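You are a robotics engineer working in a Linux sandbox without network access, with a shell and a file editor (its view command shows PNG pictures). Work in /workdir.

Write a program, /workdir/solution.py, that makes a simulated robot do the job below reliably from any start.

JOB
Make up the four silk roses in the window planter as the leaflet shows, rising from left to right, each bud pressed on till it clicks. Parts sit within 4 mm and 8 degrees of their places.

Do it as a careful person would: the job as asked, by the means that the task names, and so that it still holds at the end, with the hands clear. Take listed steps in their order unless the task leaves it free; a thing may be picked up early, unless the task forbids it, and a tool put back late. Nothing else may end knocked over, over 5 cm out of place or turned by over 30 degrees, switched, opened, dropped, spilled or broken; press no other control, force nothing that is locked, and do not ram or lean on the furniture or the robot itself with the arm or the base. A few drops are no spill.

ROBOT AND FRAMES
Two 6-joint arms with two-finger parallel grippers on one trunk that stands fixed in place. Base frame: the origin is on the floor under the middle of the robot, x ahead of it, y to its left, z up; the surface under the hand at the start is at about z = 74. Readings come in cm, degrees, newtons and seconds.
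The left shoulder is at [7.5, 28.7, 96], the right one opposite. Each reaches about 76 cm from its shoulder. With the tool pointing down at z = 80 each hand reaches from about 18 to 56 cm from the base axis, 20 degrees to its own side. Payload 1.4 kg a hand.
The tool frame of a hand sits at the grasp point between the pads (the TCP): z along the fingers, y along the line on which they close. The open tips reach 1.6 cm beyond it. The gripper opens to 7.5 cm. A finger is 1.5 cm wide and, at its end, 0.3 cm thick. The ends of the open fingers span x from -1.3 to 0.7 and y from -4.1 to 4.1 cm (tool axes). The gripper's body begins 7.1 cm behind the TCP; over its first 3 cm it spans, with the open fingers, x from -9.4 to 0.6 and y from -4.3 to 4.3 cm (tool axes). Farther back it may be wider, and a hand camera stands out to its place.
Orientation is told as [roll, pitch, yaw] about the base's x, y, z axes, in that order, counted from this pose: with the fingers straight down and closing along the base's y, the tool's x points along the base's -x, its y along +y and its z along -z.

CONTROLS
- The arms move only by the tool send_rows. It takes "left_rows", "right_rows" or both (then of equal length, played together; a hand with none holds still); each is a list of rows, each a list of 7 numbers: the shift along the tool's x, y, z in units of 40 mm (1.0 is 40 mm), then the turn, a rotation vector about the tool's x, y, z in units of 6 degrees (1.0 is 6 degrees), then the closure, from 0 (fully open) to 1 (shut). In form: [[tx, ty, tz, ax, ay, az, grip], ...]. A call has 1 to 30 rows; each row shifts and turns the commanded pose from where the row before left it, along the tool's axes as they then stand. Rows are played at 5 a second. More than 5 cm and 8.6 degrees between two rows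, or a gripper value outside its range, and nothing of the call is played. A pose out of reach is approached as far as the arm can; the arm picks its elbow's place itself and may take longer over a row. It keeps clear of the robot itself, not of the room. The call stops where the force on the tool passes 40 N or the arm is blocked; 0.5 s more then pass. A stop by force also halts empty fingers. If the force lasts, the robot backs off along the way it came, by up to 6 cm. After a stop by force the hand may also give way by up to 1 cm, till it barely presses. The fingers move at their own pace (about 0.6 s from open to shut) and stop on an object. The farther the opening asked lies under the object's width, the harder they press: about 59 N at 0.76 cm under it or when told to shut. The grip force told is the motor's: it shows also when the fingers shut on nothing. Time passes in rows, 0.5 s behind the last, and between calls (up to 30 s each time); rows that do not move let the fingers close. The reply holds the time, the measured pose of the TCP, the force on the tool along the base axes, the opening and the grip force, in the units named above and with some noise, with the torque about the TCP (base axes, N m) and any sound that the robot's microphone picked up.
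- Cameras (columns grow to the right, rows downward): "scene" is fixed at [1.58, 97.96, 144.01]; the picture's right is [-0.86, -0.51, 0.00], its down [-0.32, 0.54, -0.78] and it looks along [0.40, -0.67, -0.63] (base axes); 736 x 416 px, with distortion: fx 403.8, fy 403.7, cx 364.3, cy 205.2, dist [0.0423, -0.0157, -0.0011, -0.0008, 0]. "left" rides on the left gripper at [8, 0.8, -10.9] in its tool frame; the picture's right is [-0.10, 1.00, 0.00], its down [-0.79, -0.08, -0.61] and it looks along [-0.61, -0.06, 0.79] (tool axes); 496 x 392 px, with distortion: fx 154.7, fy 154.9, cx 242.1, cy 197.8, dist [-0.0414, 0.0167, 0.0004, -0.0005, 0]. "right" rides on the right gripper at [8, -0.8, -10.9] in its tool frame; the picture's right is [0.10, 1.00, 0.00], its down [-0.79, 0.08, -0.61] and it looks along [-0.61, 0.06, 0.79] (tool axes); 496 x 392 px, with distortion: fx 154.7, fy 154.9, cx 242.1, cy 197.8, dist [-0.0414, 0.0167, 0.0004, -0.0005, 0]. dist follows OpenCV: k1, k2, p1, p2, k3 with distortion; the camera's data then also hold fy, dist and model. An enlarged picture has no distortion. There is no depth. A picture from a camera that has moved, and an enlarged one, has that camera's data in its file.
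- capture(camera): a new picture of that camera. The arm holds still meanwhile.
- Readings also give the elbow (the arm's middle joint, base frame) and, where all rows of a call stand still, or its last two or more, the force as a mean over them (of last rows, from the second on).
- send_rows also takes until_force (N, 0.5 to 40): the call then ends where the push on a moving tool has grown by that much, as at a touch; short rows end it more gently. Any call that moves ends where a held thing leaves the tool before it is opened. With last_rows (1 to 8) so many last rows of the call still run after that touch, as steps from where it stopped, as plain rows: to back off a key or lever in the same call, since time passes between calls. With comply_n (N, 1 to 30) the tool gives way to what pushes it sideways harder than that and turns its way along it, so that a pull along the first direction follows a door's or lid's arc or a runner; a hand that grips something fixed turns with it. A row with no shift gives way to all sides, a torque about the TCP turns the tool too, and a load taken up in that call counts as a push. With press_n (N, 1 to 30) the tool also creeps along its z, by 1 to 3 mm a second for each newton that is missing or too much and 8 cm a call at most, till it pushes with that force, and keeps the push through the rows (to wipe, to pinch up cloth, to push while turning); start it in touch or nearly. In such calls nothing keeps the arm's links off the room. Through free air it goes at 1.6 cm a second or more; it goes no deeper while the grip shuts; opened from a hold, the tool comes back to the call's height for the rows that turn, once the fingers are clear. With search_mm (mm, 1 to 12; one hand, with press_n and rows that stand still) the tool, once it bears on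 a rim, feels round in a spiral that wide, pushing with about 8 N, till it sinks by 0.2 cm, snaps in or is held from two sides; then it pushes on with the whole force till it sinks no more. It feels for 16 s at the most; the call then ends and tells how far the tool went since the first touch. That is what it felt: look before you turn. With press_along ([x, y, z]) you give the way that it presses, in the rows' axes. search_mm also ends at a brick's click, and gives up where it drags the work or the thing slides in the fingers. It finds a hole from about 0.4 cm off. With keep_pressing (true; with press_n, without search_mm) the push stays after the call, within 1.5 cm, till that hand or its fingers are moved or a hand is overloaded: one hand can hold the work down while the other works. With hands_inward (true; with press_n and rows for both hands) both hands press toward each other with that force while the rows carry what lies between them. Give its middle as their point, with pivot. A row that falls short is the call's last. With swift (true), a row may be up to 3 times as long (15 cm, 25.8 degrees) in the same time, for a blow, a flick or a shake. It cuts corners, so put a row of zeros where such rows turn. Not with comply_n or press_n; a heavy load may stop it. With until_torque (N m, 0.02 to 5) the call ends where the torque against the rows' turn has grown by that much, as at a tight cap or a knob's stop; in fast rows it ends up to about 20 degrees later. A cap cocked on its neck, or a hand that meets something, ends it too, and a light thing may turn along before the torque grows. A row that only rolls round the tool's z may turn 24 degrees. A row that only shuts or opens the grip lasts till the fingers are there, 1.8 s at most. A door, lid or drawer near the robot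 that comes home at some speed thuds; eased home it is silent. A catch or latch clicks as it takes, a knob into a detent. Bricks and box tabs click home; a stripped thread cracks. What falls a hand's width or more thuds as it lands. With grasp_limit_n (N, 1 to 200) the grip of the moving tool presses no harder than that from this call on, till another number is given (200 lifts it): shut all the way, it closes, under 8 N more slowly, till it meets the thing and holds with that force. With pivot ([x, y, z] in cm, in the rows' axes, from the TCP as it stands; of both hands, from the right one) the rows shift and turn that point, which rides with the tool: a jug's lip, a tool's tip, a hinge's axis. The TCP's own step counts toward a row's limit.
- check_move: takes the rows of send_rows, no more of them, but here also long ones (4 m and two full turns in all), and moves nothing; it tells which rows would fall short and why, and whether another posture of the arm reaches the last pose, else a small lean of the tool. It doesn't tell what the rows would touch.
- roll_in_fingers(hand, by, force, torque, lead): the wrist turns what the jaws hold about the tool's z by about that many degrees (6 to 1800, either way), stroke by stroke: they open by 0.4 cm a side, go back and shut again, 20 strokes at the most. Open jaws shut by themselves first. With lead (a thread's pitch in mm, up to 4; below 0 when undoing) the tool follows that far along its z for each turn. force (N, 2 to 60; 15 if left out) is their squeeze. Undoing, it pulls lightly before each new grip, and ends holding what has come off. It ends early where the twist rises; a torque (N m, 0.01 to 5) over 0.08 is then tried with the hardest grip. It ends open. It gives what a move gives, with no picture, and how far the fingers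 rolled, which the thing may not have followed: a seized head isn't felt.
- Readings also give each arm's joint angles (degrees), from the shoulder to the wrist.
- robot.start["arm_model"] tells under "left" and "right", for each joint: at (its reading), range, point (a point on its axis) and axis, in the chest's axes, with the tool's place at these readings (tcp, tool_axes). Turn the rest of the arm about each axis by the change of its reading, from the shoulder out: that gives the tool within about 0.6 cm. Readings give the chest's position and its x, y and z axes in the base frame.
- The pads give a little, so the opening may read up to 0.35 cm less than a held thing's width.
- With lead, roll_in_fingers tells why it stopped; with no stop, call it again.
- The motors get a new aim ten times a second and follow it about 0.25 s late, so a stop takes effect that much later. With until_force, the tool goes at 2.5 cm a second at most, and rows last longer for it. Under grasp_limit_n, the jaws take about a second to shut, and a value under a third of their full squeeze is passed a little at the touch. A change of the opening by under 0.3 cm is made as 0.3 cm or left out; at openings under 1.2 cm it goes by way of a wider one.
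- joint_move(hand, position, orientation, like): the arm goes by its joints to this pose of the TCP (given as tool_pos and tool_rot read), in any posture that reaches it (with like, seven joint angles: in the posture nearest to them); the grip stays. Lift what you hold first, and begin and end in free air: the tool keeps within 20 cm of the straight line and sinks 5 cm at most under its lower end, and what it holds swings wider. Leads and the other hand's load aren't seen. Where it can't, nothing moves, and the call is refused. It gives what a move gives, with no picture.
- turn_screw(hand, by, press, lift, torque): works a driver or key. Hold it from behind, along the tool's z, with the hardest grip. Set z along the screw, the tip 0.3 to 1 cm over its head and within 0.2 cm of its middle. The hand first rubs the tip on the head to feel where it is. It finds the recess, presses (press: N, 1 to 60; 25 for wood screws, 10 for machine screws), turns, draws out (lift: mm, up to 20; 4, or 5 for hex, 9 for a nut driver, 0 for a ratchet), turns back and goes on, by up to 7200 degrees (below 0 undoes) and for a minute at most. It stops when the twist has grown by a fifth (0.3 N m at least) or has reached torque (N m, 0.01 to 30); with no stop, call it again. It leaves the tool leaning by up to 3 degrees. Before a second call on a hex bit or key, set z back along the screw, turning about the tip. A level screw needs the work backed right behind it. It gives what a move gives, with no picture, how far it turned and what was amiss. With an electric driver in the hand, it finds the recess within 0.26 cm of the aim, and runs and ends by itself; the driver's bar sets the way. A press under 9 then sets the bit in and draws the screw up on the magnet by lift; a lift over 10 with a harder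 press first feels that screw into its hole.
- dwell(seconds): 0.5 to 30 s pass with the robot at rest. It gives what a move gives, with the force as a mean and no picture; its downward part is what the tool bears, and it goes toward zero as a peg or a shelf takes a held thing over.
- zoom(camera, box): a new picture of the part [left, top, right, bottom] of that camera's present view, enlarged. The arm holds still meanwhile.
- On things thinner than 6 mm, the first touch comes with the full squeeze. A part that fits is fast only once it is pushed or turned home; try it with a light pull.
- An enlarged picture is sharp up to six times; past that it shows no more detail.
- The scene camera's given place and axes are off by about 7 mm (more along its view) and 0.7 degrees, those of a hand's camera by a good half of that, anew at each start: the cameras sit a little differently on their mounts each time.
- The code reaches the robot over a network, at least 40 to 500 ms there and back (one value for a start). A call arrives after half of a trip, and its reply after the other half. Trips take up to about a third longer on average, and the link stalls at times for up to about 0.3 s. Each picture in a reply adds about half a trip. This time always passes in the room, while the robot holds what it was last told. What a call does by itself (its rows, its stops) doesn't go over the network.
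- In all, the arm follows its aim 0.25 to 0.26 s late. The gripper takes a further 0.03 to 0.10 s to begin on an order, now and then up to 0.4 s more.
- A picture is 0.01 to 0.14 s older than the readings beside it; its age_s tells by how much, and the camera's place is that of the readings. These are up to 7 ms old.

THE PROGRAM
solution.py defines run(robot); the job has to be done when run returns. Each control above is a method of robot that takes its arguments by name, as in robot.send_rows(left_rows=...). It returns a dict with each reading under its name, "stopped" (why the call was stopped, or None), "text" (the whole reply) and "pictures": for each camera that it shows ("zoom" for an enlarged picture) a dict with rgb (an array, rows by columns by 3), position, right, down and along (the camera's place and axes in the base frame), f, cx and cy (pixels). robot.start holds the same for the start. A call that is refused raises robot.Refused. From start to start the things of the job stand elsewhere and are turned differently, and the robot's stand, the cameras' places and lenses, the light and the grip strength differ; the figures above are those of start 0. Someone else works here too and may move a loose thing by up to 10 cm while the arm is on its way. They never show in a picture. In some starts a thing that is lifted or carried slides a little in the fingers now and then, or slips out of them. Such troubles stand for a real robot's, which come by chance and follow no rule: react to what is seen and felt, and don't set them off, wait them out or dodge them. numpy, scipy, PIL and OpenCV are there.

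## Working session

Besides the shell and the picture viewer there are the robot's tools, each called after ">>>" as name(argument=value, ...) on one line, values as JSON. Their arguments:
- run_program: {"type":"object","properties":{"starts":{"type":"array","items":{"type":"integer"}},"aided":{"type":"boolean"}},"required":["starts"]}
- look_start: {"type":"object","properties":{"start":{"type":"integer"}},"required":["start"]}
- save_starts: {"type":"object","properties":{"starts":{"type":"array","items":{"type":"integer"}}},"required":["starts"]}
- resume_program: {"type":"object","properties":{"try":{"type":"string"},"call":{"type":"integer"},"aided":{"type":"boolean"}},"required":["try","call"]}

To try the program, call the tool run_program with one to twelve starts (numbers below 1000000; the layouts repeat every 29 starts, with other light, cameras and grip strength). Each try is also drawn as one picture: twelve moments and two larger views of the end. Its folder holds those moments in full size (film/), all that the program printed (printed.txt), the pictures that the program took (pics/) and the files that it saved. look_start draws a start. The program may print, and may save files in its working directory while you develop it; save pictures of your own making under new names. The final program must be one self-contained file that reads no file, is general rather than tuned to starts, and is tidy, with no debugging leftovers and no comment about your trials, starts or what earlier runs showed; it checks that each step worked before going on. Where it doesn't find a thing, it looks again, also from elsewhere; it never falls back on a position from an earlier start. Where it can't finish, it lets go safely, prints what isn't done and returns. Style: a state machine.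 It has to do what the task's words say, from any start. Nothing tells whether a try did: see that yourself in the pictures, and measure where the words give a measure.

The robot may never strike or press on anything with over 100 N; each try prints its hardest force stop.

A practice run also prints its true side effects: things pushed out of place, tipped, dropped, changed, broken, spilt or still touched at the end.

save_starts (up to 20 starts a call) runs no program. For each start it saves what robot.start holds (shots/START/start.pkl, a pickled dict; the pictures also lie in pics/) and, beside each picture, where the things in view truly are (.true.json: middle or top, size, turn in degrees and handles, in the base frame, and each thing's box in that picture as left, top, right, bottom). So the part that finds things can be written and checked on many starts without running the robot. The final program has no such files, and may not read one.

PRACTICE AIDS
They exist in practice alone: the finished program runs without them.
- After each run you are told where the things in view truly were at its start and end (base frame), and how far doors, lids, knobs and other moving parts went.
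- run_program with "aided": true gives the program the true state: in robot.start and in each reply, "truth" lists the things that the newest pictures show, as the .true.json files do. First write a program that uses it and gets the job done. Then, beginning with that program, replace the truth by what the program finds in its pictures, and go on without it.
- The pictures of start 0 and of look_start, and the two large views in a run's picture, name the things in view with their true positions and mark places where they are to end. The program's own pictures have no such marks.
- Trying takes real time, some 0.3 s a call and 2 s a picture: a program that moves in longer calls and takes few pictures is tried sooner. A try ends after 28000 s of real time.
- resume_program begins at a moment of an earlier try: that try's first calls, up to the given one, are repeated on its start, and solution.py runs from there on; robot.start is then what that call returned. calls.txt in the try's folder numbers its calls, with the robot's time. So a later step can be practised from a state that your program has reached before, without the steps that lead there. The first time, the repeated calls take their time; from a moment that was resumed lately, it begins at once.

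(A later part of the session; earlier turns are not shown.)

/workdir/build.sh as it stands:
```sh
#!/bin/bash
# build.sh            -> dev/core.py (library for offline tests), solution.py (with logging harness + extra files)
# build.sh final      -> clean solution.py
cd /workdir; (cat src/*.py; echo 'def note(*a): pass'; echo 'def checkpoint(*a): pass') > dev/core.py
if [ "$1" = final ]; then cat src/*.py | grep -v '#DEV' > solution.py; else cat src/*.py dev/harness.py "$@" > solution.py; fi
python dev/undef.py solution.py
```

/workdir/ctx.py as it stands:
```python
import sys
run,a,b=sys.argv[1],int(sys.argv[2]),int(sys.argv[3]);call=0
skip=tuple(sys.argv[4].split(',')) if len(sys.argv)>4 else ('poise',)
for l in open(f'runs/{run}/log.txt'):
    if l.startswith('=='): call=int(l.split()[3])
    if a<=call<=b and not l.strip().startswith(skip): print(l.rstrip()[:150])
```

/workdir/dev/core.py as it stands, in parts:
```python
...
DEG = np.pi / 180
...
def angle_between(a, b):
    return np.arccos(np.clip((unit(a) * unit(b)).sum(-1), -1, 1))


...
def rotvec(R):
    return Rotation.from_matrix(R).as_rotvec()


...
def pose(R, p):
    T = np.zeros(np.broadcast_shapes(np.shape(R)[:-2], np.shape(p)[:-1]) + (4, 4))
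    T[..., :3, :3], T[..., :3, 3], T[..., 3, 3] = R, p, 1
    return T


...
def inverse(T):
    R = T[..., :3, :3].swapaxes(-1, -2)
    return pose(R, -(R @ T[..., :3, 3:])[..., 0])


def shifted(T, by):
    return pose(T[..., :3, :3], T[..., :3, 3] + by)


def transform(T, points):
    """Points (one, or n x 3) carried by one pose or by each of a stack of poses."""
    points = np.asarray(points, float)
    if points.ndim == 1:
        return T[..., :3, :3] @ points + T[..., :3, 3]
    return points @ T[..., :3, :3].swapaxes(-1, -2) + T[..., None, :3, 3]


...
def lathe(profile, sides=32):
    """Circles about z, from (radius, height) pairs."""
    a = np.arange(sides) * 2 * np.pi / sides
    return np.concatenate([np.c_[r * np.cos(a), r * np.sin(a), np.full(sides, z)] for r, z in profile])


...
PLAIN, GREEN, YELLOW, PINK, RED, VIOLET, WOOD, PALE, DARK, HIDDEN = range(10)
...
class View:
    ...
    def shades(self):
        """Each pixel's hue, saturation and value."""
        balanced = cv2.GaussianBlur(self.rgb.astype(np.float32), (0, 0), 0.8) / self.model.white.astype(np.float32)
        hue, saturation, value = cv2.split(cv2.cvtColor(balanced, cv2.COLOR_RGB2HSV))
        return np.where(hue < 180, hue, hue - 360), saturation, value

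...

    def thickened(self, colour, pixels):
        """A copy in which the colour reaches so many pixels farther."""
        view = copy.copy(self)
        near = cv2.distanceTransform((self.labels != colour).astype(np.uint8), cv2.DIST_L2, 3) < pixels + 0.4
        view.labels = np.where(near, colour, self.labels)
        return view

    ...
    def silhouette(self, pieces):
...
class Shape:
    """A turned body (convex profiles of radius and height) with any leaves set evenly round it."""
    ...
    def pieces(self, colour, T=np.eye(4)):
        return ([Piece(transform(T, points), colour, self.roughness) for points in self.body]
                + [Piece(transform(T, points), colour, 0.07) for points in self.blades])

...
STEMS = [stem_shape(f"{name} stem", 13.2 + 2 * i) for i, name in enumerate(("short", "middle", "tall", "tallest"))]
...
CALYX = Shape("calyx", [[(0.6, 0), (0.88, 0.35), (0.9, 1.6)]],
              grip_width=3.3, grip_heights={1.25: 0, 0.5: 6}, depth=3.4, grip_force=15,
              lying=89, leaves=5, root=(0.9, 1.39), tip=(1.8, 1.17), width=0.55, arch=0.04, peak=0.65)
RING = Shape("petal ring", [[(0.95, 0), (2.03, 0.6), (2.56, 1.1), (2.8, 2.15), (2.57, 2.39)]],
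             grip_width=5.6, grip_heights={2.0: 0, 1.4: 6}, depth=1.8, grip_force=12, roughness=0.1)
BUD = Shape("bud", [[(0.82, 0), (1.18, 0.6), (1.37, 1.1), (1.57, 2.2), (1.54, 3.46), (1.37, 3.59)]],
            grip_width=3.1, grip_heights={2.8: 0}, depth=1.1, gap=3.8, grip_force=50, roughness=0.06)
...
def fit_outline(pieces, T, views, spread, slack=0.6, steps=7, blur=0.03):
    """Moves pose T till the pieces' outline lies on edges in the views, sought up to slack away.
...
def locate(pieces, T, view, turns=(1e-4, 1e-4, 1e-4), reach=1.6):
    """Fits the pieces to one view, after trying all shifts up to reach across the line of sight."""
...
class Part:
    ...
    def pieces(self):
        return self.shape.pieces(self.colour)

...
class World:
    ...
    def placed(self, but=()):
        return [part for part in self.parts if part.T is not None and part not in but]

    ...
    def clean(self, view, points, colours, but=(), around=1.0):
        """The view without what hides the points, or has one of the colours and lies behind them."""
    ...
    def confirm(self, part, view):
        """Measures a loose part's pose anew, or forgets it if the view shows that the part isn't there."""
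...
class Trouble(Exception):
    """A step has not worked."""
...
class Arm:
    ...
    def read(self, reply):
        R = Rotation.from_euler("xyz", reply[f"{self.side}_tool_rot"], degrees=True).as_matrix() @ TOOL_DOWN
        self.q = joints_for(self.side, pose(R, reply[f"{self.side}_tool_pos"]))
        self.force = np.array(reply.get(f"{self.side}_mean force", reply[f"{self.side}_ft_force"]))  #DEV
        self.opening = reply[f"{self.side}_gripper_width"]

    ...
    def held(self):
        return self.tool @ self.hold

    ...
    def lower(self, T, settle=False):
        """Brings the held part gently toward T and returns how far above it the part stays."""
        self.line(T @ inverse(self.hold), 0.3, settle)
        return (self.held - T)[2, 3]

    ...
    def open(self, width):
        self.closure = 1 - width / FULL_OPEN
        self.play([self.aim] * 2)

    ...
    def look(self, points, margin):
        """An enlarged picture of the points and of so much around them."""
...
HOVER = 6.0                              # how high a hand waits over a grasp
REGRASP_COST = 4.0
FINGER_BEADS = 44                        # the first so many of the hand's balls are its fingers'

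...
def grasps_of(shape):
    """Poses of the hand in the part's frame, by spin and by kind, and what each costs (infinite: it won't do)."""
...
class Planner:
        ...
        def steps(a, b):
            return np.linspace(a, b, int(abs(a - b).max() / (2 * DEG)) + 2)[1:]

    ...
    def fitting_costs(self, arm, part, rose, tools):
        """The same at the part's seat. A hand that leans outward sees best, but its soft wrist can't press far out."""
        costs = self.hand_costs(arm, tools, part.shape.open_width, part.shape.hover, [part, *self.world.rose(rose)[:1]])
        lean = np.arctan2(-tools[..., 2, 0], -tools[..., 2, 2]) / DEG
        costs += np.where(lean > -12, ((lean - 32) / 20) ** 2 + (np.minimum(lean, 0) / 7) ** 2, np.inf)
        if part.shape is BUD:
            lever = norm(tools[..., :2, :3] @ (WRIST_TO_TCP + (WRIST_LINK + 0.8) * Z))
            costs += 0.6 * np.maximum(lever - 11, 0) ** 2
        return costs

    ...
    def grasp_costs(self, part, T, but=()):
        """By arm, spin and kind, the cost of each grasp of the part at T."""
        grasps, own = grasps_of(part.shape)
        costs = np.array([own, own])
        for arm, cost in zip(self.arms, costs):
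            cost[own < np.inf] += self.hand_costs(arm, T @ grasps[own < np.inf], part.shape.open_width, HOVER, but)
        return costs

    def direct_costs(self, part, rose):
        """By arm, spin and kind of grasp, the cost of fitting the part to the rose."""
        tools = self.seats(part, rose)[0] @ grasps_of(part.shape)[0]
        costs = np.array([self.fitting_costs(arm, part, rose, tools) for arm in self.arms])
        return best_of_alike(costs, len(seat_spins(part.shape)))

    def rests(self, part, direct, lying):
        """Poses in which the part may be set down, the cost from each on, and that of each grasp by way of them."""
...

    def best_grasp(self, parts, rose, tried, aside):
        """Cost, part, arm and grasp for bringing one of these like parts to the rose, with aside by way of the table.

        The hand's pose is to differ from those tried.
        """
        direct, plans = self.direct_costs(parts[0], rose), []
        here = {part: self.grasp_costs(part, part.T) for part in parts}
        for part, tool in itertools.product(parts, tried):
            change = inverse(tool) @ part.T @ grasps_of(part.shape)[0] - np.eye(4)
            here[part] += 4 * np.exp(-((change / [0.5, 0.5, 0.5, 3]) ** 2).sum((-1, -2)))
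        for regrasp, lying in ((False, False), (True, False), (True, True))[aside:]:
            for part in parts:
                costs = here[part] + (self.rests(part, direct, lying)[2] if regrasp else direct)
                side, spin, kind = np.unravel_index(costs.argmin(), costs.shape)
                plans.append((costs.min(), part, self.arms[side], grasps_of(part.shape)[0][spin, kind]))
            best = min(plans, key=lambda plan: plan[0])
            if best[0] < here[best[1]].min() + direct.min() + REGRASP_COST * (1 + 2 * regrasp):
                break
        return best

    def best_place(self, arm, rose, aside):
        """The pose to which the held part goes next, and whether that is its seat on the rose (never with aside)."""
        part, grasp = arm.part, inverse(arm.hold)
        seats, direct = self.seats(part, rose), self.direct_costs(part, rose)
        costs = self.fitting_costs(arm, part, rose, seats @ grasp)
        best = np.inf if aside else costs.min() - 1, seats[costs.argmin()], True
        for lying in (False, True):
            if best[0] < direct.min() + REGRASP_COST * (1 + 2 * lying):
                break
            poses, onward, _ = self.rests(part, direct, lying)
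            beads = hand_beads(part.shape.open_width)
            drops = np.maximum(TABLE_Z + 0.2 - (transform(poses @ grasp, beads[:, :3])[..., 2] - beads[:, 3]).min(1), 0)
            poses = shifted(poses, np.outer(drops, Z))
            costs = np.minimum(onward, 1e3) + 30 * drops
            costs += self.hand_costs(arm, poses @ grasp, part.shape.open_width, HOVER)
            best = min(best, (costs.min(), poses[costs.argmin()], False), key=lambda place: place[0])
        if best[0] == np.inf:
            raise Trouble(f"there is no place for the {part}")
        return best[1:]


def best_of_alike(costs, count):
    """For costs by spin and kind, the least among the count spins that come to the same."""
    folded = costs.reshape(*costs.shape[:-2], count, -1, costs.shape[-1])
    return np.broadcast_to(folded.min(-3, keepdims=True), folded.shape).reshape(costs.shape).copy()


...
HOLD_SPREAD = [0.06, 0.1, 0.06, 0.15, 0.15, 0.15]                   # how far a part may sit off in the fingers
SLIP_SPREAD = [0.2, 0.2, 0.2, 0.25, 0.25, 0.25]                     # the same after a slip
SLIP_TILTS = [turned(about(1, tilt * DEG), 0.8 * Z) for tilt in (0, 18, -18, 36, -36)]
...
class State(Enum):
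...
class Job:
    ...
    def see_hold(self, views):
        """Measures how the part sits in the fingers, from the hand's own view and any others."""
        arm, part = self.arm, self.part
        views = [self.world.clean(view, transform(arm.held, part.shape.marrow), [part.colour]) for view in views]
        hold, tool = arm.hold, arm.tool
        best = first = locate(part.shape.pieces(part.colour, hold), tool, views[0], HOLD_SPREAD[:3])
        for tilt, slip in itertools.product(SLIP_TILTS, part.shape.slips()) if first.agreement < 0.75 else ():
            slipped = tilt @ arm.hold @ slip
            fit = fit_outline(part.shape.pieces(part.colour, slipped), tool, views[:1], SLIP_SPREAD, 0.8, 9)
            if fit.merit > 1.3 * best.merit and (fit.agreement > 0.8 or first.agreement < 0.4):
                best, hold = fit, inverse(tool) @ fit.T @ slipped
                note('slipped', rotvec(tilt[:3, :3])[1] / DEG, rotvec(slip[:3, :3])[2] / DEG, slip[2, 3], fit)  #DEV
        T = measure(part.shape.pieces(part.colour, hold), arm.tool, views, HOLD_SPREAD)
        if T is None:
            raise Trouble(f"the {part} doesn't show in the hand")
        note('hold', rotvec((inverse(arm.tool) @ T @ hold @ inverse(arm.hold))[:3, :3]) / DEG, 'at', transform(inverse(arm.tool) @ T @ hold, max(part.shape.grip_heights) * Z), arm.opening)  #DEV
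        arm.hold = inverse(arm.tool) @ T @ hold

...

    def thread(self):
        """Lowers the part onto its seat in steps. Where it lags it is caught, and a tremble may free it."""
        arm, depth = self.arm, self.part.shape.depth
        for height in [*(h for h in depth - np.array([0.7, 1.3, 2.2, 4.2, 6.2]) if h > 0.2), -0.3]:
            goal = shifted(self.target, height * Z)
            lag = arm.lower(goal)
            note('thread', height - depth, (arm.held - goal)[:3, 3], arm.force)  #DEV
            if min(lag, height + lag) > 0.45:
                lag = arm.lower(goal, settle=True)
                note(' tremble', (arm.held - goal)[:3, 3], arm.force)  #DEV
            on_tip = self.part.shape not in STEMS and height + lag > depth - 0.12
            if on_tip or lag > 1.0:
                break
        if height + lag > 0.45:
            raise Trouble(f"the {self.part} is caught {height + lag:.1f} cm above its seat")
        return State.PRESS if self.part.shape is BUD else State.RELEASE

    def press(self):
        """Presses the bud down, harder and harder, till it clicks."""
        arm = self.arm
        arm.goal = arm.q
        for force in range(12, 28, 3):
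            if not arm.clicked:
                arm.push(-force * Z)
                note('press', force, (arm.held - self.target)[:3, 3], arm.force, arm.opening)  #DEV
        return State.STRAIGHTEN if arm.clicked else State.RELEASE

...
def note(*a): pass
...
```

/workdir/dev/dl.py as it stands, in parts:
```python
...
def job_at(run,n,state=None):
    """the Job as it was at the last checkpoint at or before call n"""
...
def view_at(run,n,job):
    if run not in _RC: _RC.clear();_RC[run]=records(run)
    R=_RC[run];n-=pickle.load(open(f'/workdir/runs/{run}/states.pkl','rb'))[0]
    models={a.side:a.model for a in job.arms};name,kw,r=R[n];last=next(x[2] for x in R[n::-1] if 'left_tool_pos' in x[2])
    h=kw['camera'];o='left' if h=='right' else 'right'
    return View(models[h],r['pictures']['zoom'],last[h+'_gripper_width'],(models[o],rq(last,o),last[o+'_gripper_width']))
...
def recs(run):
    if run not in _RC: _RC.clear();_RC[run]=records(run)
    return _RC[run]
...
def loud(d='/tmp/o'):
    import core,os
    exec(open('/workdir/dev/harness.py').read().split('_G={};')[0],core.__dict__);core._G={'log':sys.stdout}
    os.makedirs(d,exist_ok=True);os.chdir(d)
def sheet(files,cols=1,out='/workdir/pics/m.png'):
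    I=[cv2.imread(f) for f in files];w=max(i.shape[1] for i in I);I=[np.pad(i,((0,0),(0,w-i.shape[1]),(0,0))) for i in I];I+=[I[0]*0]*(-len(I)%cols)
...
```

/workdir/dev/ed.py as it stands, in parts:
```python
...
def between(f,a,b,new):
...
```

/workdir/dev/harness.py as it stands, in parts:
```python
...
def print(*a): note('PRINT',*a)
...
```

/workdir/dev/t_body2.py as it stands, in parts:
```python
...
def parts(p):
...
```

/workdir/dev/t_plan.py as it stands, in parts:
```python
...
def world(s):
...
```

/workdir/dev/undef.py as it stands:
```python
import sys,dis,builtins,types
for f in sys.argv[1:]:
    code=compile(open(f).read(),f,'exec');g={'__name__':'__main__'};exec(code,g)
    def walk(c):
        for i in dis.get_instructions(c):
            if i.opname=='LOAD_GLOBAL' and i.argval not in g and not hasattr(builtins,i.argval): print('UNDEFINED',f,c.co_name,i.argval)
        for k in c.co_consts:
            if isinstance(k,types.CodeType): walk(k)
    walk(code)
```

```bash
cd /workdir; python - <<'E'
import sys;sys.path.insert(0,'dev');from ed import *
sub(20,'''    def thickened(self, colour, pixels):''','''    def with_sheen(self, piece):
        """A copy in which all in this piece that is as dark as its green counts as green: at a slant it looks grey."""
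        view, inside = copy.copy(self), (self.silhouette([piece]) > 0) & (self.labels != HIDDEN)
        if (green := inside & (self.labels == GREEN)).any():
            value = self.shades()[2]
            view.labels = np.where(inside & (value < 1.2 * np.median(value[green])), GREEN, self.labels)
        return view

    def thickened(self, colour, pixels):''')
sub(25,'''RING = Shape("petal ring"''','''CALYX_TOP = lathe([(1.2, 0.5), (1.2, 2.2)])                         # its flat top, with a margin
RING = Shape("petal ring"''')
sub(80,'''        arm, part = self.arm, self.part
        views = [self.world.clean(view, transform(arm.held''','''        arm, part = self.arm, self.part
        if part.shape is CALYX:
            views = [views[0].with_sheen(transform(arm.held, CALYX_TOP)), *views[1:]]
        views = [self.world.clean(view, transform(arm.held''')
E
./build.sh; cd dev; cat > t_top3.py <<'E'
from dl import *
import core
loud()
run='030_start150'
L=open(f'/workdir/runs/{run}/log.txt').read().split('\n')
for c,p in ((505,494),(581,570)):
    j=job_at(run,c,'CARRY');a=j.arm
    v=view_at(run,c,j).with_sheen(transform(a.held,CALYX_TOP));v=j.world.clean(v,transform(a.held,CALYX.marrow),[GREEN])
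    core.note('first',core.locate(CALYX.pieces(GREEN,a.hold),a.tool,v,HOLD_SPREAD[:3]))
    for tilt in SLIP_TILTS[:4]:
        f=core.fit_outline(CALYX.pieces(GREEN,tilt@a.hold),a.tool,[v],SLIP_SPREAD,0.8,9);core.note('s',f,f.merit,rotvec((inverse(a.tool)@f.T@tilt)[:3,:3])/DEG)
    j=job_at(run,p,'PICK');R=recs(run)
    for n in [n for n in range(p+1,c) if R[n][0]=='zoom'][1:]:
        v=view_at(run,n,j).with_sheen(transform(j.part.T,CALYX_TOP));j.world.confirm(j.part,v);print(angle_between(j.part.T[:3,2],Z)/DEG)
sheet([f'/tmp/o/f{k}.jpg' for k in range(1,17)],4)
E
python t_top3.py
```

```text
first <0.72 7.3/9.7 d0.13 #1>
s <0.76 8.4/10.6 d0.18 #2> 3.68 [13.15 11.7   8.4 ]
s <0.75 7.5/9.5 d0.19 #3> 3.11 [-1.01 14.88 -1.1 ]
s <0.84 8.5/9.6 d0.17 #4> 4.94 [  0.29 -14.13   1.43]
s <0.72 7.5/9.9 d0.19 #5> 2.84 [-0.32 16.33 -0.72]
confirm <0.88 9.5/10.3 d0.15 #6> [ 0.01 -0.01 -0.01]
66.49022200545173
confirm <0.86 9.5/10.6 d0.15 #7> [ 0.05  0.05 -0.02]
66.67844139562511
confirm <0.79 8.6/10.4 d0.14 #8> [ 0.03 -0.04 -0.02]
65.6098012740388
first <0.84 9.0/10.3 d0.13 #9>
s <0.83 9.1/10.4 d0.17 #10> 5.23 [-0.76  8.68  1.  ]
s <0.85 9.2/10.4 d0.17 #11> 5.64 [-1.36  9.26  0.49]
s <0.81 8.4/9.9 d0.17 #12> 4.40 [-10.51 -24.91 -16.58]
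s <0.85 9.3/10.4 d0.17 #13> 5.73 [-1.5  9.8  0.4]
confirm <0.80 9.6/11.5 d0.16 #14> [-0.02  0.11 -0.09]
96.7578063230903
confirm <0.75 9.0/11.6 d0.16 #15> [-0.11 -0.17 -0.01]
92.5508308775484
confirm <0.62 7.1/11.0 d0.15 #16> [-0.03  0.03  0.02]
90.1318905957344
```

View /workdir/pics/m.png

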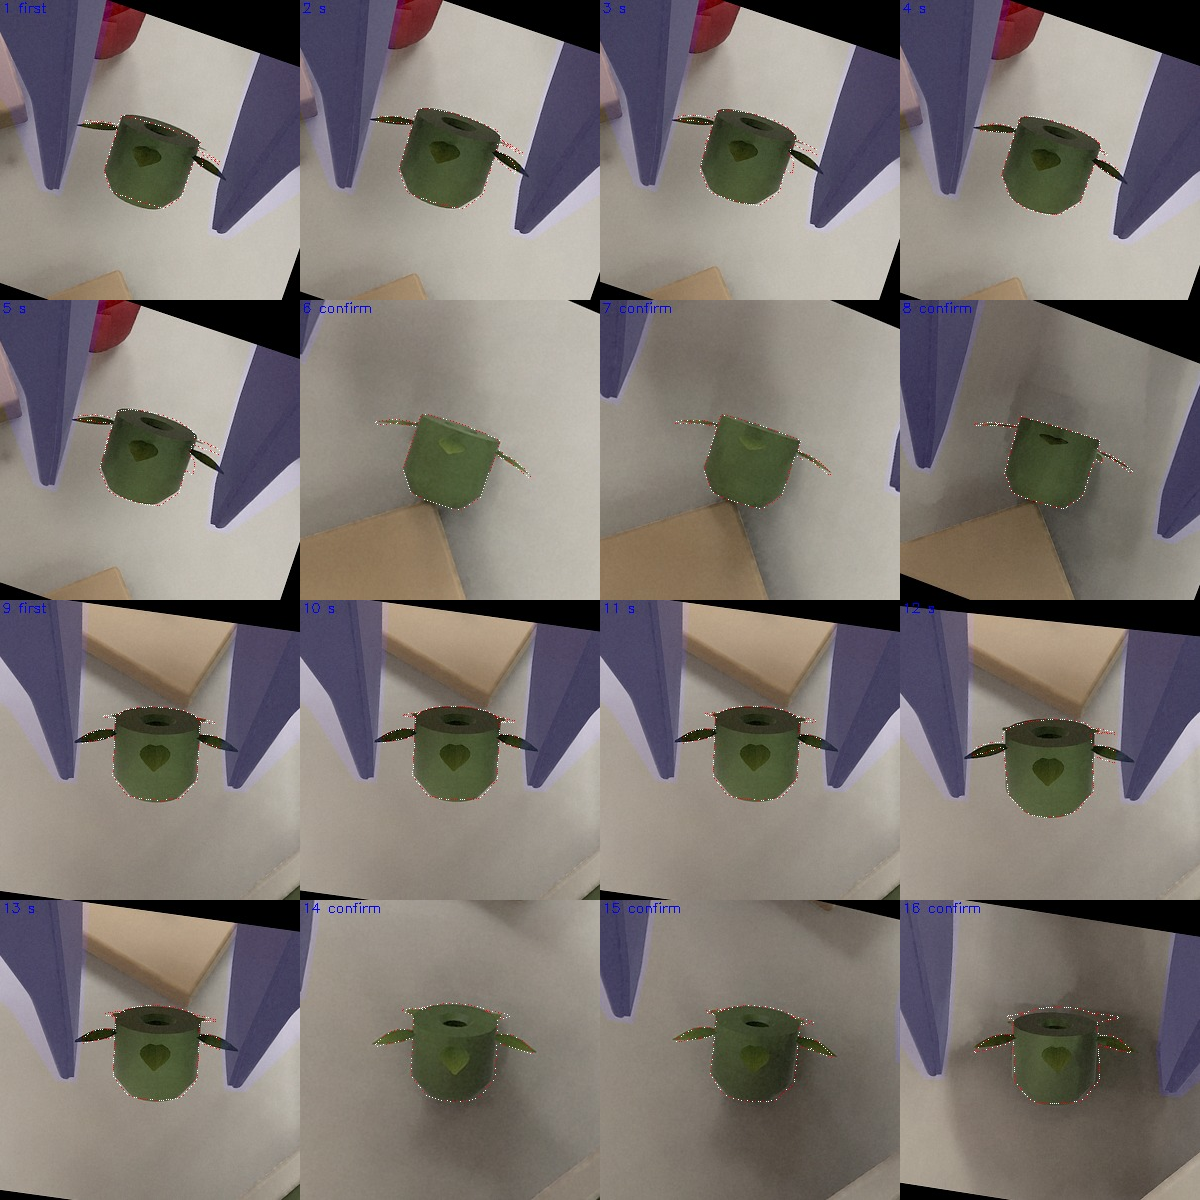

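```bash
cd /workdir; python ctx.py 029_start129 594 640 | cut -c1-150 | head -50; python - <<'E'
import sys;sys.path.insert(0,'dev');from ed import *
sub(70,'''        costs += np.where(lean > -12, ((lean - 32) / 20) ** 2 + (np.minimum(lean, 0) / 7) ** 2, np.inf)
''','''        best, leeway = (15, 10) if part.shape is CALYX else (32, 20)         # seen square on, it may tilt either way
        costs += np.where(lean > -12, ((lean - best) / leeway) ** 2 + (np.minimum(lean, 0) / 7) ** 2, np.inf)
''')
sub(70,'''REGRASP_COST = 4.0
''','''REGRASP_COST, ROUGH_GRASP_COST = 4.0, 35.0
''')
between(70,'''    def best_grasp(self''','''    def best_place(self''','''    def rough_grasp(self, part, tried):
        """Cost, part, arm and grasp for taking a part by its middle, however it lies, to get it out of a corner."""
        shape = part.shape
        T = pose(np.eye(3), part.middle - min(shape.grip_heights, key=shape.grip_heights.get) * Z)
        tools = T @ grasps_of(shape)[0]
        costs = self.grasp_costs(part, T, [part]) + repeat_costs(tools, tried) + ROUGH_GRASP_COST
        side, spin, kind = np.unravel_index(costs.argmin(), costs.shape)
        return costs.min(), part, self.arms[side], inverse(part.T) @ tools[spin, kind]

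    def best_grasp(self, parts, rose, tried, aside):
        """Cost, part, arm and grasp for bringing one of these like parts to the rose, with aside by way of the table.

        The hand's pose is to differ from those tried.
        """
        direct, plans = self.direct_costs(parts[0], rose), []
        here = {part: self.grasp_costs(part, part.T) + repeat_costs(part.T @ grasps_of(part.shape)[0], tried)
                for part in parts}
        for regrasp, lying in ((False, False), (True, False), (True, True))[aside:]:
            for part in parts:
                costs = here[part] + (self.rests(part, direct, lying)[2] if regrasp else direct)
                side, spin, kind = np.unravel_index(costs.argmin(), costs.shape)
                plans.append((costs.min(), part, self.arms[side], grasps_of(part.shape)[0][spin, kind]))
            best = min(plans, key=lambda plan: plan[0])
            if best[0] < here[best[1]].min() + direct.min() + REGRASP_COST * (1 + 2 * regrasp):
                break
        if here[best[1]].min() > ROUGH_GRASP_COST:
            best = min(best, self.rough_grasp(best[1], tried), key=lambda plan: plan[0])
        return best

''')
sub(70,'''def best_of_alike(costs, count):''','''def repeat_costs(tools, tried):
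    """What it costs that each pose of the hand is like those tried."""
    changes = (inverse(tool) @ tools - np.eye(4) for tool in tried)
    return sum(4 * np.exp(-((change / [0.5, 0.5, 0.5, 3]) ** 2).sum((-1, -2))) for change in changes)


def best_of_alike(costs, count):''')
between(80,'''    def thread(self):''','''    def press(self):''','''    def thread(self):
        """Lowers the part onto its seat in steps. Where it lags it is caught, and a tremble may free it."""
        arm, part, depth, shaken = self.arm, self.part, self.part.shape.depth, False
        for height in [*(h for h in depth - np.array([0.7, 1.3, 2.2, 4.2, 6.2]) if h > 0.2), -0.3]:
            goal = shifted(self.target, height * Z)
            lag = arm.lower(goal)
            note('thread', height - depth, (arm.held - goal)[:3, 3], arm.force)  #DEV
            if min(lag, height + lag) > 0.45:
                lag, shaken = arm.lower(goal, settle=True), True
                note(' tremble', (arm.held - goal)[:3, 3], arm.force)  #DEV
            on_tip = part.shape not in STEMS and height + lag > depth - 0.12
            if on_tip or lag > 1.0:
                break
        if height + lag > 0.45:
            raise Trouble(f"the {part} is caught {height + lag:.1f} cm above its seat")
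        if shaken and part.shape is CALYX:                          # it may have rolled off the tip instead
            self.see_hold([arm.look(transform(arm.held, CALYX.skin), 1.5)])
            if angle_between(arm.held[:3, 2], Z) > 15 * DEG:
                raise Trouble(f"the {part} has turned in the fingers")
        return State.PRESS if part.shape is BUD else State.RELEASE

''')
E
./build.sh; cd dev; cat > t_rough.py <<'E'
from dl import *
import core
loud()
for run,n in (('030_start150',709),('029_start136',480),('029_start136',452),('030_start150',646)):
    j=job_at(run,n,'CHOOSE');p=[p for p in j.world.placed() if p.shape is CALYX and p.rose is None][0]
    c,_,a,g=j.planner.rough_grasp(p,j.poor_grasps);T=p.T@g
    print(run,n,'proper',j.planner.grasp_costs(p,p.T).min(),'rough',c,a.side,T[:3,3],T[:3,1],T[:3,2],p.middle,p.T[:3,2])
E
python t_rough.py
```

```text
== AIM call 594 t 1296 cpu 233 done 11
 see <0.95 9.4/9.4 d0.12 #366> [-0.04  0.08 -0.  ]
 see <0.61 2.0/2.8 d0.15 #367> [-0.38  0.23  0.06]
 measure <0.90 9.5/9.5 2.0/2.8 d0.03 #368>
hold [-0.64 -0.79 -0.46] at [-0.34  0.18  0.71] 3.14
 pair <0.95 9.4/9.4 d0.12 #369> <0.55 9.9/17.4 d0.15 #370> [-0.02  0.01  0.01] [ 0.35 -0.05  0.32] sight [ 12.73  -4.23 -15.49]
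 pair <0.60 2.0/2.8 d0.15 #371> <0.87 10.3/11.4 d0.15 #372> [-0.38  0.23  0.06] [-0.29  0.16  0.05] sight [ 13.12  21.43 -12.27]
 offset [0.16 0.01 0.16] res 0.12
aim off [ 0.25 -0.12  0.03] 0.91
== THREAD call 597 t 1300 cpu 234 done 11
thread -0.70 [0.07 0.05 0.04] [1.1 0.3 0.4]
thread -1.30 [ 0.09 -0.    0.24] [-0.9  0.5  0.3]
thread -2.20 [0.1  0.04 0.14] [ 0.  -0.5  2.4]
thread -3.70 [0.2  0.12 0.07] [-4.3  0.7  1.1]
== RELEASE call 601 t 1308 cpu 234 done 11
== CHECK call 604 t 1312 cpu 234 done 11
 pair <0.87 7.8/8.5 d0.14 #373> <0.37 8.8/23.0 d0.15 #374> [0.05 0.2  0.01] [0.32 0.13 0.22] sight [ 12.25  -4.21 -15.7 ]
 see <0.76 9.0/11.3 d0.14 #375> [0.05 0.2  0.02]
 see <0.78 8.9/10.8 d0.14 #376> [-0.21  0.09 -0.06]
 measure <0.79 9.0/11.3 8.6/10.5 d0.03 #377>
sits None [-0.1   0.14  0.7 ]
PRINT check: the calyx doesn't show on its seat
== RECOVER call 606 t 1312 cpu 234 done 11
== CHECK call 608 t 1314 cpu 234 done 11
viewpoint right 11.09 [  5.89 -25.86   7.15]
twist <0.80 8.1/9.6 d0.14 #378> 0.75 [0. 2. 7. 7. 7. 3. 2. 0.]
 pair <0.87 7.9/8.5 d0.13 #379> <0.38 8.8/22.7 d0.15 #380> [0.05 0.18 0.02] [0.32 0.1  0.23] sight [ 12.22  -4.19 -15.72]
 see <0.76 9.0/11.4 d0.14 #381> [0.05 0.17 0.02]
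 see <0.76 5.3/6.5 d0.14 #382> [-0.13  0.02  0.14]
 measure <0.78 9.0/11.3 5.0/6.1 d0.02 #383>
sits None [-0.09  0.34  0.8 ]
PRINT check: the calyx doesn't show on its seat
== RECOVER call 611 t 1318 cpu 235 done 11
== CHECK call 613 t 1321 cpu 235 done 11
viewpoint right 10.74 [-34.43 -13.72  10.72]
twist <0.85 7.5/8.4 d0.15 #384> -1.41 [1. 1. 8. 8. 8. 5. 4. 1.]
 pair <0.85 7.9/8.8 d0.13 #385> <0.30 7.0/22.9 d0.14 #386> [0.05 0.15 0.02] [0.18 0.11 0.07] sight [ 12.17  -4.15 -15.8 ]
 see <0.74 8.8/11.4 d0.14 #387> [0.05 0.15 0.02]
 see <0.78 8.2/10.0 d0.15 #388> [-0.03  0.04 -0.01]
 measure <0.77 8.8/11.4 8.1/9.9 d0.04 #389>
sits None [-0.07 -0.14  0.64]
PRINT check: the calyx doesn't show on its seat
== RECOVER call 616 t 1326 cpu 236 done 11
== CHECK call 618 t 1329 cpu 236 done 11
viewpoint right 12.79 [ -4.25 -23.88   7.02]
twist <0.78 7.9/9.7 d0.14 #390> 0.00 [2. 1. 6. 6. 6. 3. 3. 2.]
 pair <0.85 7.8/8.7 d0.14 #391> <0.38 8.6/22.3 d0.15 #392> [0.04 0.14 0.02] [0.31 0.07 0.23] sight [ 12.15  -4.15 -15.85]
 see <0.73 8.7/11.4 d0.14 #393> [0.04 0.14 0.02]
 see <0.81 4.3/4.8 d0.15 #394> [-0.12  0.05  0.07]
 measure <0.77 8.6/11.4 4.9/5.6 d0.03 #395>
030_start150 709 proper inf rough 67.98914232535776 right [45.41  4.82 80.83] [0.87 0.5  0.  ] [-0.29  0.51 -0.81] [44.79  5.9  79.79] [0.24 0.72 0.65]
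029_start136 480 proper 10.763136032092584 rough 42.3745155159863 left [33.   36.1  75.99] [-0.59 -0.81  0.  ] [ 0.37 -0.27 -0.89] [33.42 35.8  74.85] [-0.   -0.03 -1.  ]
029_start136 452 proper 19.74071235802745 rough 36.19148916737372 left [29.7  37.29 77.  ] [-0.95 -0.31 -0.  ] [ 0.14 -0.43 -0.89] [29.74 37.16 76.17] [ 0.95 -0.25 -0.19]
030_start150 646 proper 7.548647839161191 rough 41.14666175193482 right [45.56  2.81 80.42] [-0.95 -0.31 -0.  ] [-0.28  0.85 -0.45] [45.21  3.89 79.9 ] [-0.21  0.68  0.7 ]
```

```bash
cd /workdir; cat resume2.py; python resume2.py 030_start150:607:THREAD 030_start150:709:CHOOSE -- 'STOP=lambda job,done: done>=12'; tail -c 600 solution.py | cut -c1-200
```

```text
"""resume2.py RUN:CALL:STATE ... -- 'extra code' -> solution.py that picks the checkpoint by the robot's time"""
import sys,pickle,base64,subprocess
i=sys.argv.index('--');S={}
for a in sys.argv[1:i]:
    run,n,st=a.split(':');n=int(n);f=open(f'/workdir/runs/{run}/states.pkl','rb');hit=None
    while True:
        try: r=pickle.load(f)
        except EOFError: break
        if r[0]==n and st==r[1] and not hit: hit=r
    t=[float(l.split()[1]) for l in open(f'/workdir/runs/{run}/calls.txt') if l.split()[0]==str(n)][0]
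    S[t]=(n,base64.b64encode(hit[2]));print(hit[:2],t)
open('/tmp/resume_extra.py','w').write(f'_S={S!r}\n_run=run\ndef run(robot):\n    global RESUME\n    RESUME=_S[min(_S,key=lambda t:abs(t-robot.dwell(seconds=0.5)["time"]))]\n    _run(robot)\n'+sys.argv[i+1]+'\n')
subprocess.run(['/workdir/build.sh','/tmp/resume_extra.py'])
(607, 'THREAD') 1351.6
(709, 'CHOOSE') 1659.5
Rgbm5voRo7eeta8fYBSr102LbRpP8pplU+yZvv91TtIHgz8YSOpP+/0p5n366o0faSClWxWXGcbKtJi9c7Lq5/UXW5g7N7Rrway79o4HiVB34OpNeiXuoarV+OyrGw4dNLdv6YY+yKWZeVOapLLZ0SJrhe1GGnjO05UBj28vr4f6c9jZ0l0huD8Cvfe5oejJke/C+1Z4
_run=run
def run(robot):
    global RESUME
    RESUME=_S[min(_S,key=lambda t:abs(t-robot.dwell(seconds=0.5)["time"]))]
    _run(robot)
STOP=lambda job,done: done>=12
```

>>> resume_program(try="030_start150", call=607)

```text
start 150: the program ran to its end; ended at 2089 s after 353 calls; force stops 1, the hardest at 41 N; side effects: none; picture: runs/031_start150/film.png
truly, at the start (base frame, cm): window planter middle [47.0, 15.5, 76.5], turned -110.0 degrees; short rose stem middle [46.2, 45.0, 81.4], turned -103.0 degrees; leaf sprig middle [46.2, 60.3, 76.0], turned -101.0 degrees; rose calyx middle [57.9, 38.9, 74.8], turned -159.0 degrees; yellow petal ring middle [59.1, -12.8, 75.2], turned -97.0 degrees; middle rose stem middle [48.2, 53.7, 82.4], turned -103.0 degrees; leaf sprig middle [31.1, 57.0, 76.0], turned -103.0 degrees; rose calyx middle [25.6, 18.2, 74.8], turned 177.0 degrees; pink petal ring middle [54.0, -32.2, 75.2], turned 2.0 degrees; tall rose stem middle [45.3, 40.6, 83.4], turned -103.0 degrees; leaf sprig middle [60.3, 53.9, 76.0], turned -129.0 degrees; rose calyx middle [40.6, -10.6, 74.8], turned -43.0 degrees; red petal ring middle [35.7, -37.5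, 75.2], turned 120.0 degrees; tallest rose stem middle [47.2, 49.3, 84.4], turned -103.0 degrees; leaf sprig middle [27.7, 36.4, 76.0], turned -66.0 degrees; rose calyx middle [29.7, 1.7, 75.3], turned 138.0 degrees
truly, at the end (base frame, cm): window planter middle [52.1, 13.7, 78.5], turned -111.0 degrees; short rose stem middle [61.2, 23.0, 80.0], turned -115.0 degrees; leaf sprig middle [62.3, 22.6, 80.3], turned -96.0 degrees; rose calyx middle [64.8, 21.6, 81.2], turned -135.0 degrees; yellow petal ring middle [59.1, -12.8, 75.2], turned -97.0 degrees; middle rose stem middle [59.4, 15.2, 79.9], turned -114.0 degrees; leaf sprig middle [61.5, 14.5, 80.3], turned 84.0 degrees; rose calyx middle [64.0, 13.4, 80.9], turned -110.0 degrees; pink petal ring middle [54.0, -32.2, 75.2], turned 2.0 degrees; tall rose stem middle [57.5, 7.4, 80.2], turned -125.0 degrees; leaf sprig middle [59.5, -1.7, 81.3], turned -110.0 degrees; rose calyx middle [63.0, 5.3, 81.3], turned 35.0 degrees; red petal ring middle [35.7, -37.5, 75.2], turned 120.0 degrees; tallest rose stem middle [55.7, -0.3, 80.4], turned -120.0 degrees; leaf sprig middle [60.4, 6.3, 80.8], turned -93.0 degrees; rose calyx middle [54.7, 5.5, 74.8], turned 87.0 degrees
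```

>>> resume_program(try="030_start150", call=709)

```text
start 150: the program ran to its end; ended at 1904 s after 72 calls; force stops 0; side effects: none; picture: runs/032_start150/film.png
truly, at the start (base frame, cm): window planter middle [47.0, 15.5, 76.5], turned -110.0 degrees; short rose stem middle [46.2, 45.0, 81.4], turned -103.0 degrees; leaf sprig middle [46.2, 60.3, 76.0], turned -101.0 degrees; rose calyx middle [57.9, 38.9, 74.8], turned -159.0 degrees; yellow petal ring middle [59.1, -12.8, 75.2], turned -97.0 degrees; middle rose stem middle [48.2, 53.7, 82.4], turned -103.0 degrees; leaf sprig middle [31.1, 57.0, 76.0], turned -103.0 degrees; rose calyx middle [25.6, 18.2, 74.8], turned 177.0 degrees; pink petal ring middle [54.0, -32.2, 75.2], turned 2.0 degrees; tall rose stem middle [45.3, 40.6, 83.4], turned -103.0 degrees; leaf sprig middle [60.3, 53.9, 76.0], turned -129.0 degrees; rose calyx middle [40.6, -10.6, 74.8], turned -43.0 degrees; red petal ring middle [35.7, -37.5, 75.2], turned 120.0 degrees; tallest rose stem middle [47.2, 49.3, 84.4], turned -103.0 degrees; leaf sprig middle [27.7, 36.4, 76.0], turned -66.0 degrees; rose calyx middle [29.7, 1.7, 75.3], turned 138.0 degrees
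truly, at the end (base frame, cm): window planter middle [47.0, 15.5, 76.5], turned -110.0 degrees; short rose stem middle [51.2, 26.8, 82.0], turned -119.0 degrees; leaf sprig middle [51.2, 26.8, 83.2], turned -60.0 degrees; rose calyx middle [51.0, 26.7, 86.0], turned -163.0 degrees; yellow petal ring middle [59.1, -12.8, 75.2], turned -97.0 degrees; middle rose stem middle [48.4, 19.3, 83.0], turned -124.0 degrees; leaf sprig middle [48.4, 19.3, 85.2], turned 120.0 degrees; rose calyx middle [48.4, 19.1, 88.0], turned -104.0 degrees; pink petal ring middle [54.0, -32.2, 75.2], turned 2.0 degrees; tall rose stem middle [45.6, 11.8, 84.0], turned -165.0 degrees; leaf sprig middle [43.0, 4.5, 89.2], turned 122.0 degrees; rose calyx middle [45.8, 11.8, 90.0], turned -9.0 degrees; red petal ring middle [35.7, -37.5, 75.2], turned 120.0 degrees; tallest rose stem middle [43.0, 4.4, 85.0], turned -146.0 degrees; leaf sprig middle [45.7, 11.8, 87.2], turned -61.0 degrees; rose calyx middle [43.1, 4.7, 92.0], turned 84.0 degrees
```

```bash
cd /workdir; ./build.sh; for r in 032 031; do echo "#### $r"; grep "^==\|^choose\|PRINT\|^carry\|SOUND\|slipped\|gripped\|^thread\|tremble\|^hold\|^found\|^at grasp\|^sits\|STOP\|^planter " runs/${r}_start150/log.txt | grep -v "planter there" | cut -c1-170 | head -75; done
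```

```text
#### 032
== CHOOSE call 709 t 1660 cpu 1 done 11
choose calyx [44.79  5.9  79.79] tilt 49.44 right 67.99
== PICK call 709 t 1660 cpu 48 done 11
at grasp [0.19 0.25 0.22]
at grasp [0.16 0.24 0.39]
at grasp [0.1  0.16 0.15]
gripped 1.89 [ 0.04 -0.26  0.24]
hold [-2.3  -2.93  3.92] at [1.07 0.29 1.47] 1.89
== CARRY call 730 t 1740 cpu 48 done 11
carry False [ 47.12 -10.97  75.7 ] [-0.81  0.59  0.02] [24.53 44.24 91.34 25.96  2.9  22.33]
== SET_DOWN call 731 t 1776 cpu 98 done 11
PRINT set_down: the calyx has not stayed as it was set down
== RECOVER call 738 t 1790 cpu 98 done 11
== SEARCH call 742 t 1792 cpu 98 done 11
found calyx [ 49.72 -10.93  75.01] 52.65 <0.81 9.1/12.6 5.6/5.8 5.4/5.8 5.0/6.3 d0.02 #12>
== CHOOSE call 750 t 1814 cpu 100 done 11
choose calyx [ 49.72 -10.93  75.01] tilt 52.65 right 19.70
== PICK call 750 t 1814 cpu 148 done 11
at grasp [0.06 0.14 0.13]
gripped 3.30 [0.04 0.07 0.41]
hold [ 1.26 -2.31 -1.09] at [-0.75 -0.11  0.68] 3.30
== CARRY call 761 t 1862 cpu 149 done 11
carry True [42.63  4.27 91.27] [0. 0. 1.] [ 39.58  18.56 108.01   1.75 -13.85 -11.1 ]
== AIM call 765 t 1882 cpu 155 done 11
hold [1.15 0.13 0.84] at [-0.7  -0.12  0.72] 3.30
== THREAD call 770 t 1892 cpu 156 done 11
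thread -0.70 [0.04 0.14 0.22] [0.6 0.4 0.4]
thread -1.30 [0.07 0.09 0.22] [ 0.3 -0.2  0.8]
thread -2.20 [0.14 0.15 0.22] [-0.1  0.1  0.5]
thread -3.70 [0.19 0.18 0.25] [1.3 1.2 2. ]
== RELEASE call 774 t 1900 cpu 156 done 11
== CHECK call 777 t 1904 cpu 156 done 11
sits [-0.03 -0.04  0.03] [ 0.38  0.44 -0.22]
== CHOOSE call 779 t 1904 cpu 156 done 12
#### 031
== THREAD call 607 t 1352 cpu 1 done 11
thread -0.70 [ 0.32 -0.2   0.83] [ 0.2 -0.1  3.3]
 tremble [-0.06 -0.13  0.03] [ 0.5 -0.2 -0.3]
thread -1.30 [-0.02 -0.06  0.06] [0.  0.  0.1]
thread -2.20 [-0.11 -0.14  0.14] [-0.4 -0.3  1.1]
thread -3.70 [-0.01 -0.18  0.26] [0.2 0.6 2.3]
hold [ 0.27 -2.15  0.55] at [-0.22 -0.02  0.84] 3.32
== RELEASE call 613 t 1365 cpu 2 done 11
== CHECK call 616 t 1370 cpu 2 done 11
sits None None
PRINT check: the calyx doesn't show on its seat
== RECOVER call 618 t 1370 cpu 2 done 11
== CHECK call 620 t 1372 cpu 2 done 11
sits None None
PRINT check: the calyx doesn't show on its seat
== RECOVER call 623 t 1374 cpu 3 done 11
== CHECK call 625 t 1377 cpu 3 done 11
sits None None
PRINT check: the calyx doesn't show on its seat
== RECOVER call 628 t 1379 cpu 3 done 11
== CHECK call 630 t 1382 cpu 3 done 11
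sits None None
PRINT check: the calyx doesn't show on its seat
== RECOVER call 633 t 1384 cpu 4 done 11
== SEARCH call 637 t 1386 cpu 4 done 11
found calyx [44.28  3.92 80.05] 45.41 <0.48 4.1/6.7 0.1/4.2 4.1/6.6 1.4/4.6 4.4/6.7 d0.05 #21>
== CHOOSE call 657 t 1449 cpu 13 done 11
choose calyx [44.28  3.92 80.05] tilt 45.41 right 29.21
== PICK call 657 t 1449 cpu 19 done 11
STOP time: 1488.1
PRINT pick: the right arm was stopped: stopped in row 6 (right hand): the force on the tool passed its limit at 41 N (the readings are from after the stop); the commanded
== RECOVER call 667 t 1488 cpu 20 done 11
== CHOOSE call 671 t 1490 cpu 20 done 11
choose calyx [43.79  4.02 80.  ] tilt 36.51 left 25.78
== PICK call 671 t 1490 cpu 27 done 11
PRINT pick: the calyx is no longer where it was
== RECOVER call 676 t 1514 cpu 27 done 11
== SEARCH call 681 t 1517 cpu 27 done 11
found calyx [44.35  3.89 79.88] 49.72 <0.69 5.4/6.4 1.9/3.4 4.0/6.8 4.8/6.2 0.0/0.0 d0.03 #34>
== CHOOSE call 792 t 1731 cpu 47 done 11
choose calyx [44.35  3.89 79.88] tilt 49.72 right 43.09
== PICK call 792 t 1731 cpu 54 done 11
PRINT pick: the calyx is no longer where it was
== RECOVER call 800 t 1764 cpu 55 done 11
== SEARCH call 804 t 1767 cpu 55 done 11
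STOP time: 1944.1
PRINT search: the right arm was stopped: stopped in row 18 (right hand): the arm was blocked (hand on something outside); the commanded pose is now the measured one
== RECOVER call 898 t 1944 cpu 70 done 11
== SEARCH call 902 t 1947 cpu 70 done 11
planter <0.11 0.0/5.8 1.7/19.4 0.0/6.0 4.1/21.3 d0.39 #47> [33.1   0.25 74.15]
PRINT search: the planter doesn't show
== RECOVER call 910 t 1967 cpu 71 done 11
== SEARCH call 912 t 1970 cpu 71 done 11
planter <0.08 1.0/22.0 2.2/19.2 d0.59 #48> [46.05 -3.44 74.11]
PRINT search: the planter doesn't show
== RECOVER call 921 t 1995 cpu 73 done 11
== SEARCH call 923 t 1999 cpu 73 done 11
planter <0.06 0.0/6.7 1.7/20.3 0.6/11.4 d0.54 #49> [52.7  -9.44 74.24]
PRINT search: the planter doesn't show
== RECOVER call 931 t 2014 cpu 74 done 11
== SEARCH call 933 t 2019 cpu 74 done 11
planter <0.06 0.0/10.7 2.1/18.1 0.0/12.0 1.4/19.8 d0.59 #50> [64.96  0.22 73.9 ]
PRINT search: the planter doesn't show
== RECOVER call 944 t 2053 cpu 76 done 11
== SEARCH call 946 t 2058 cpu 76 done 11
planter <0.09 1.1/12.2 1.9/18.0 1.5/18.5 d0.54 #51> [ 56.69 -12.62  74.17]
PRINT search: the planter doesn't show
== RECOVER call 954 t 2074 cpu 77 done 11
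== CHOOSE call 956 t 2079 cpu 77 done 11
== FINISH call 956 t 2079 cpu 77 done 11
PRINT Not seen in place: calyx, yellow petal ring, pink petal ring, red petal ring, violet petal ring, yellow bud, pink bud, red bud, violet bud.
```

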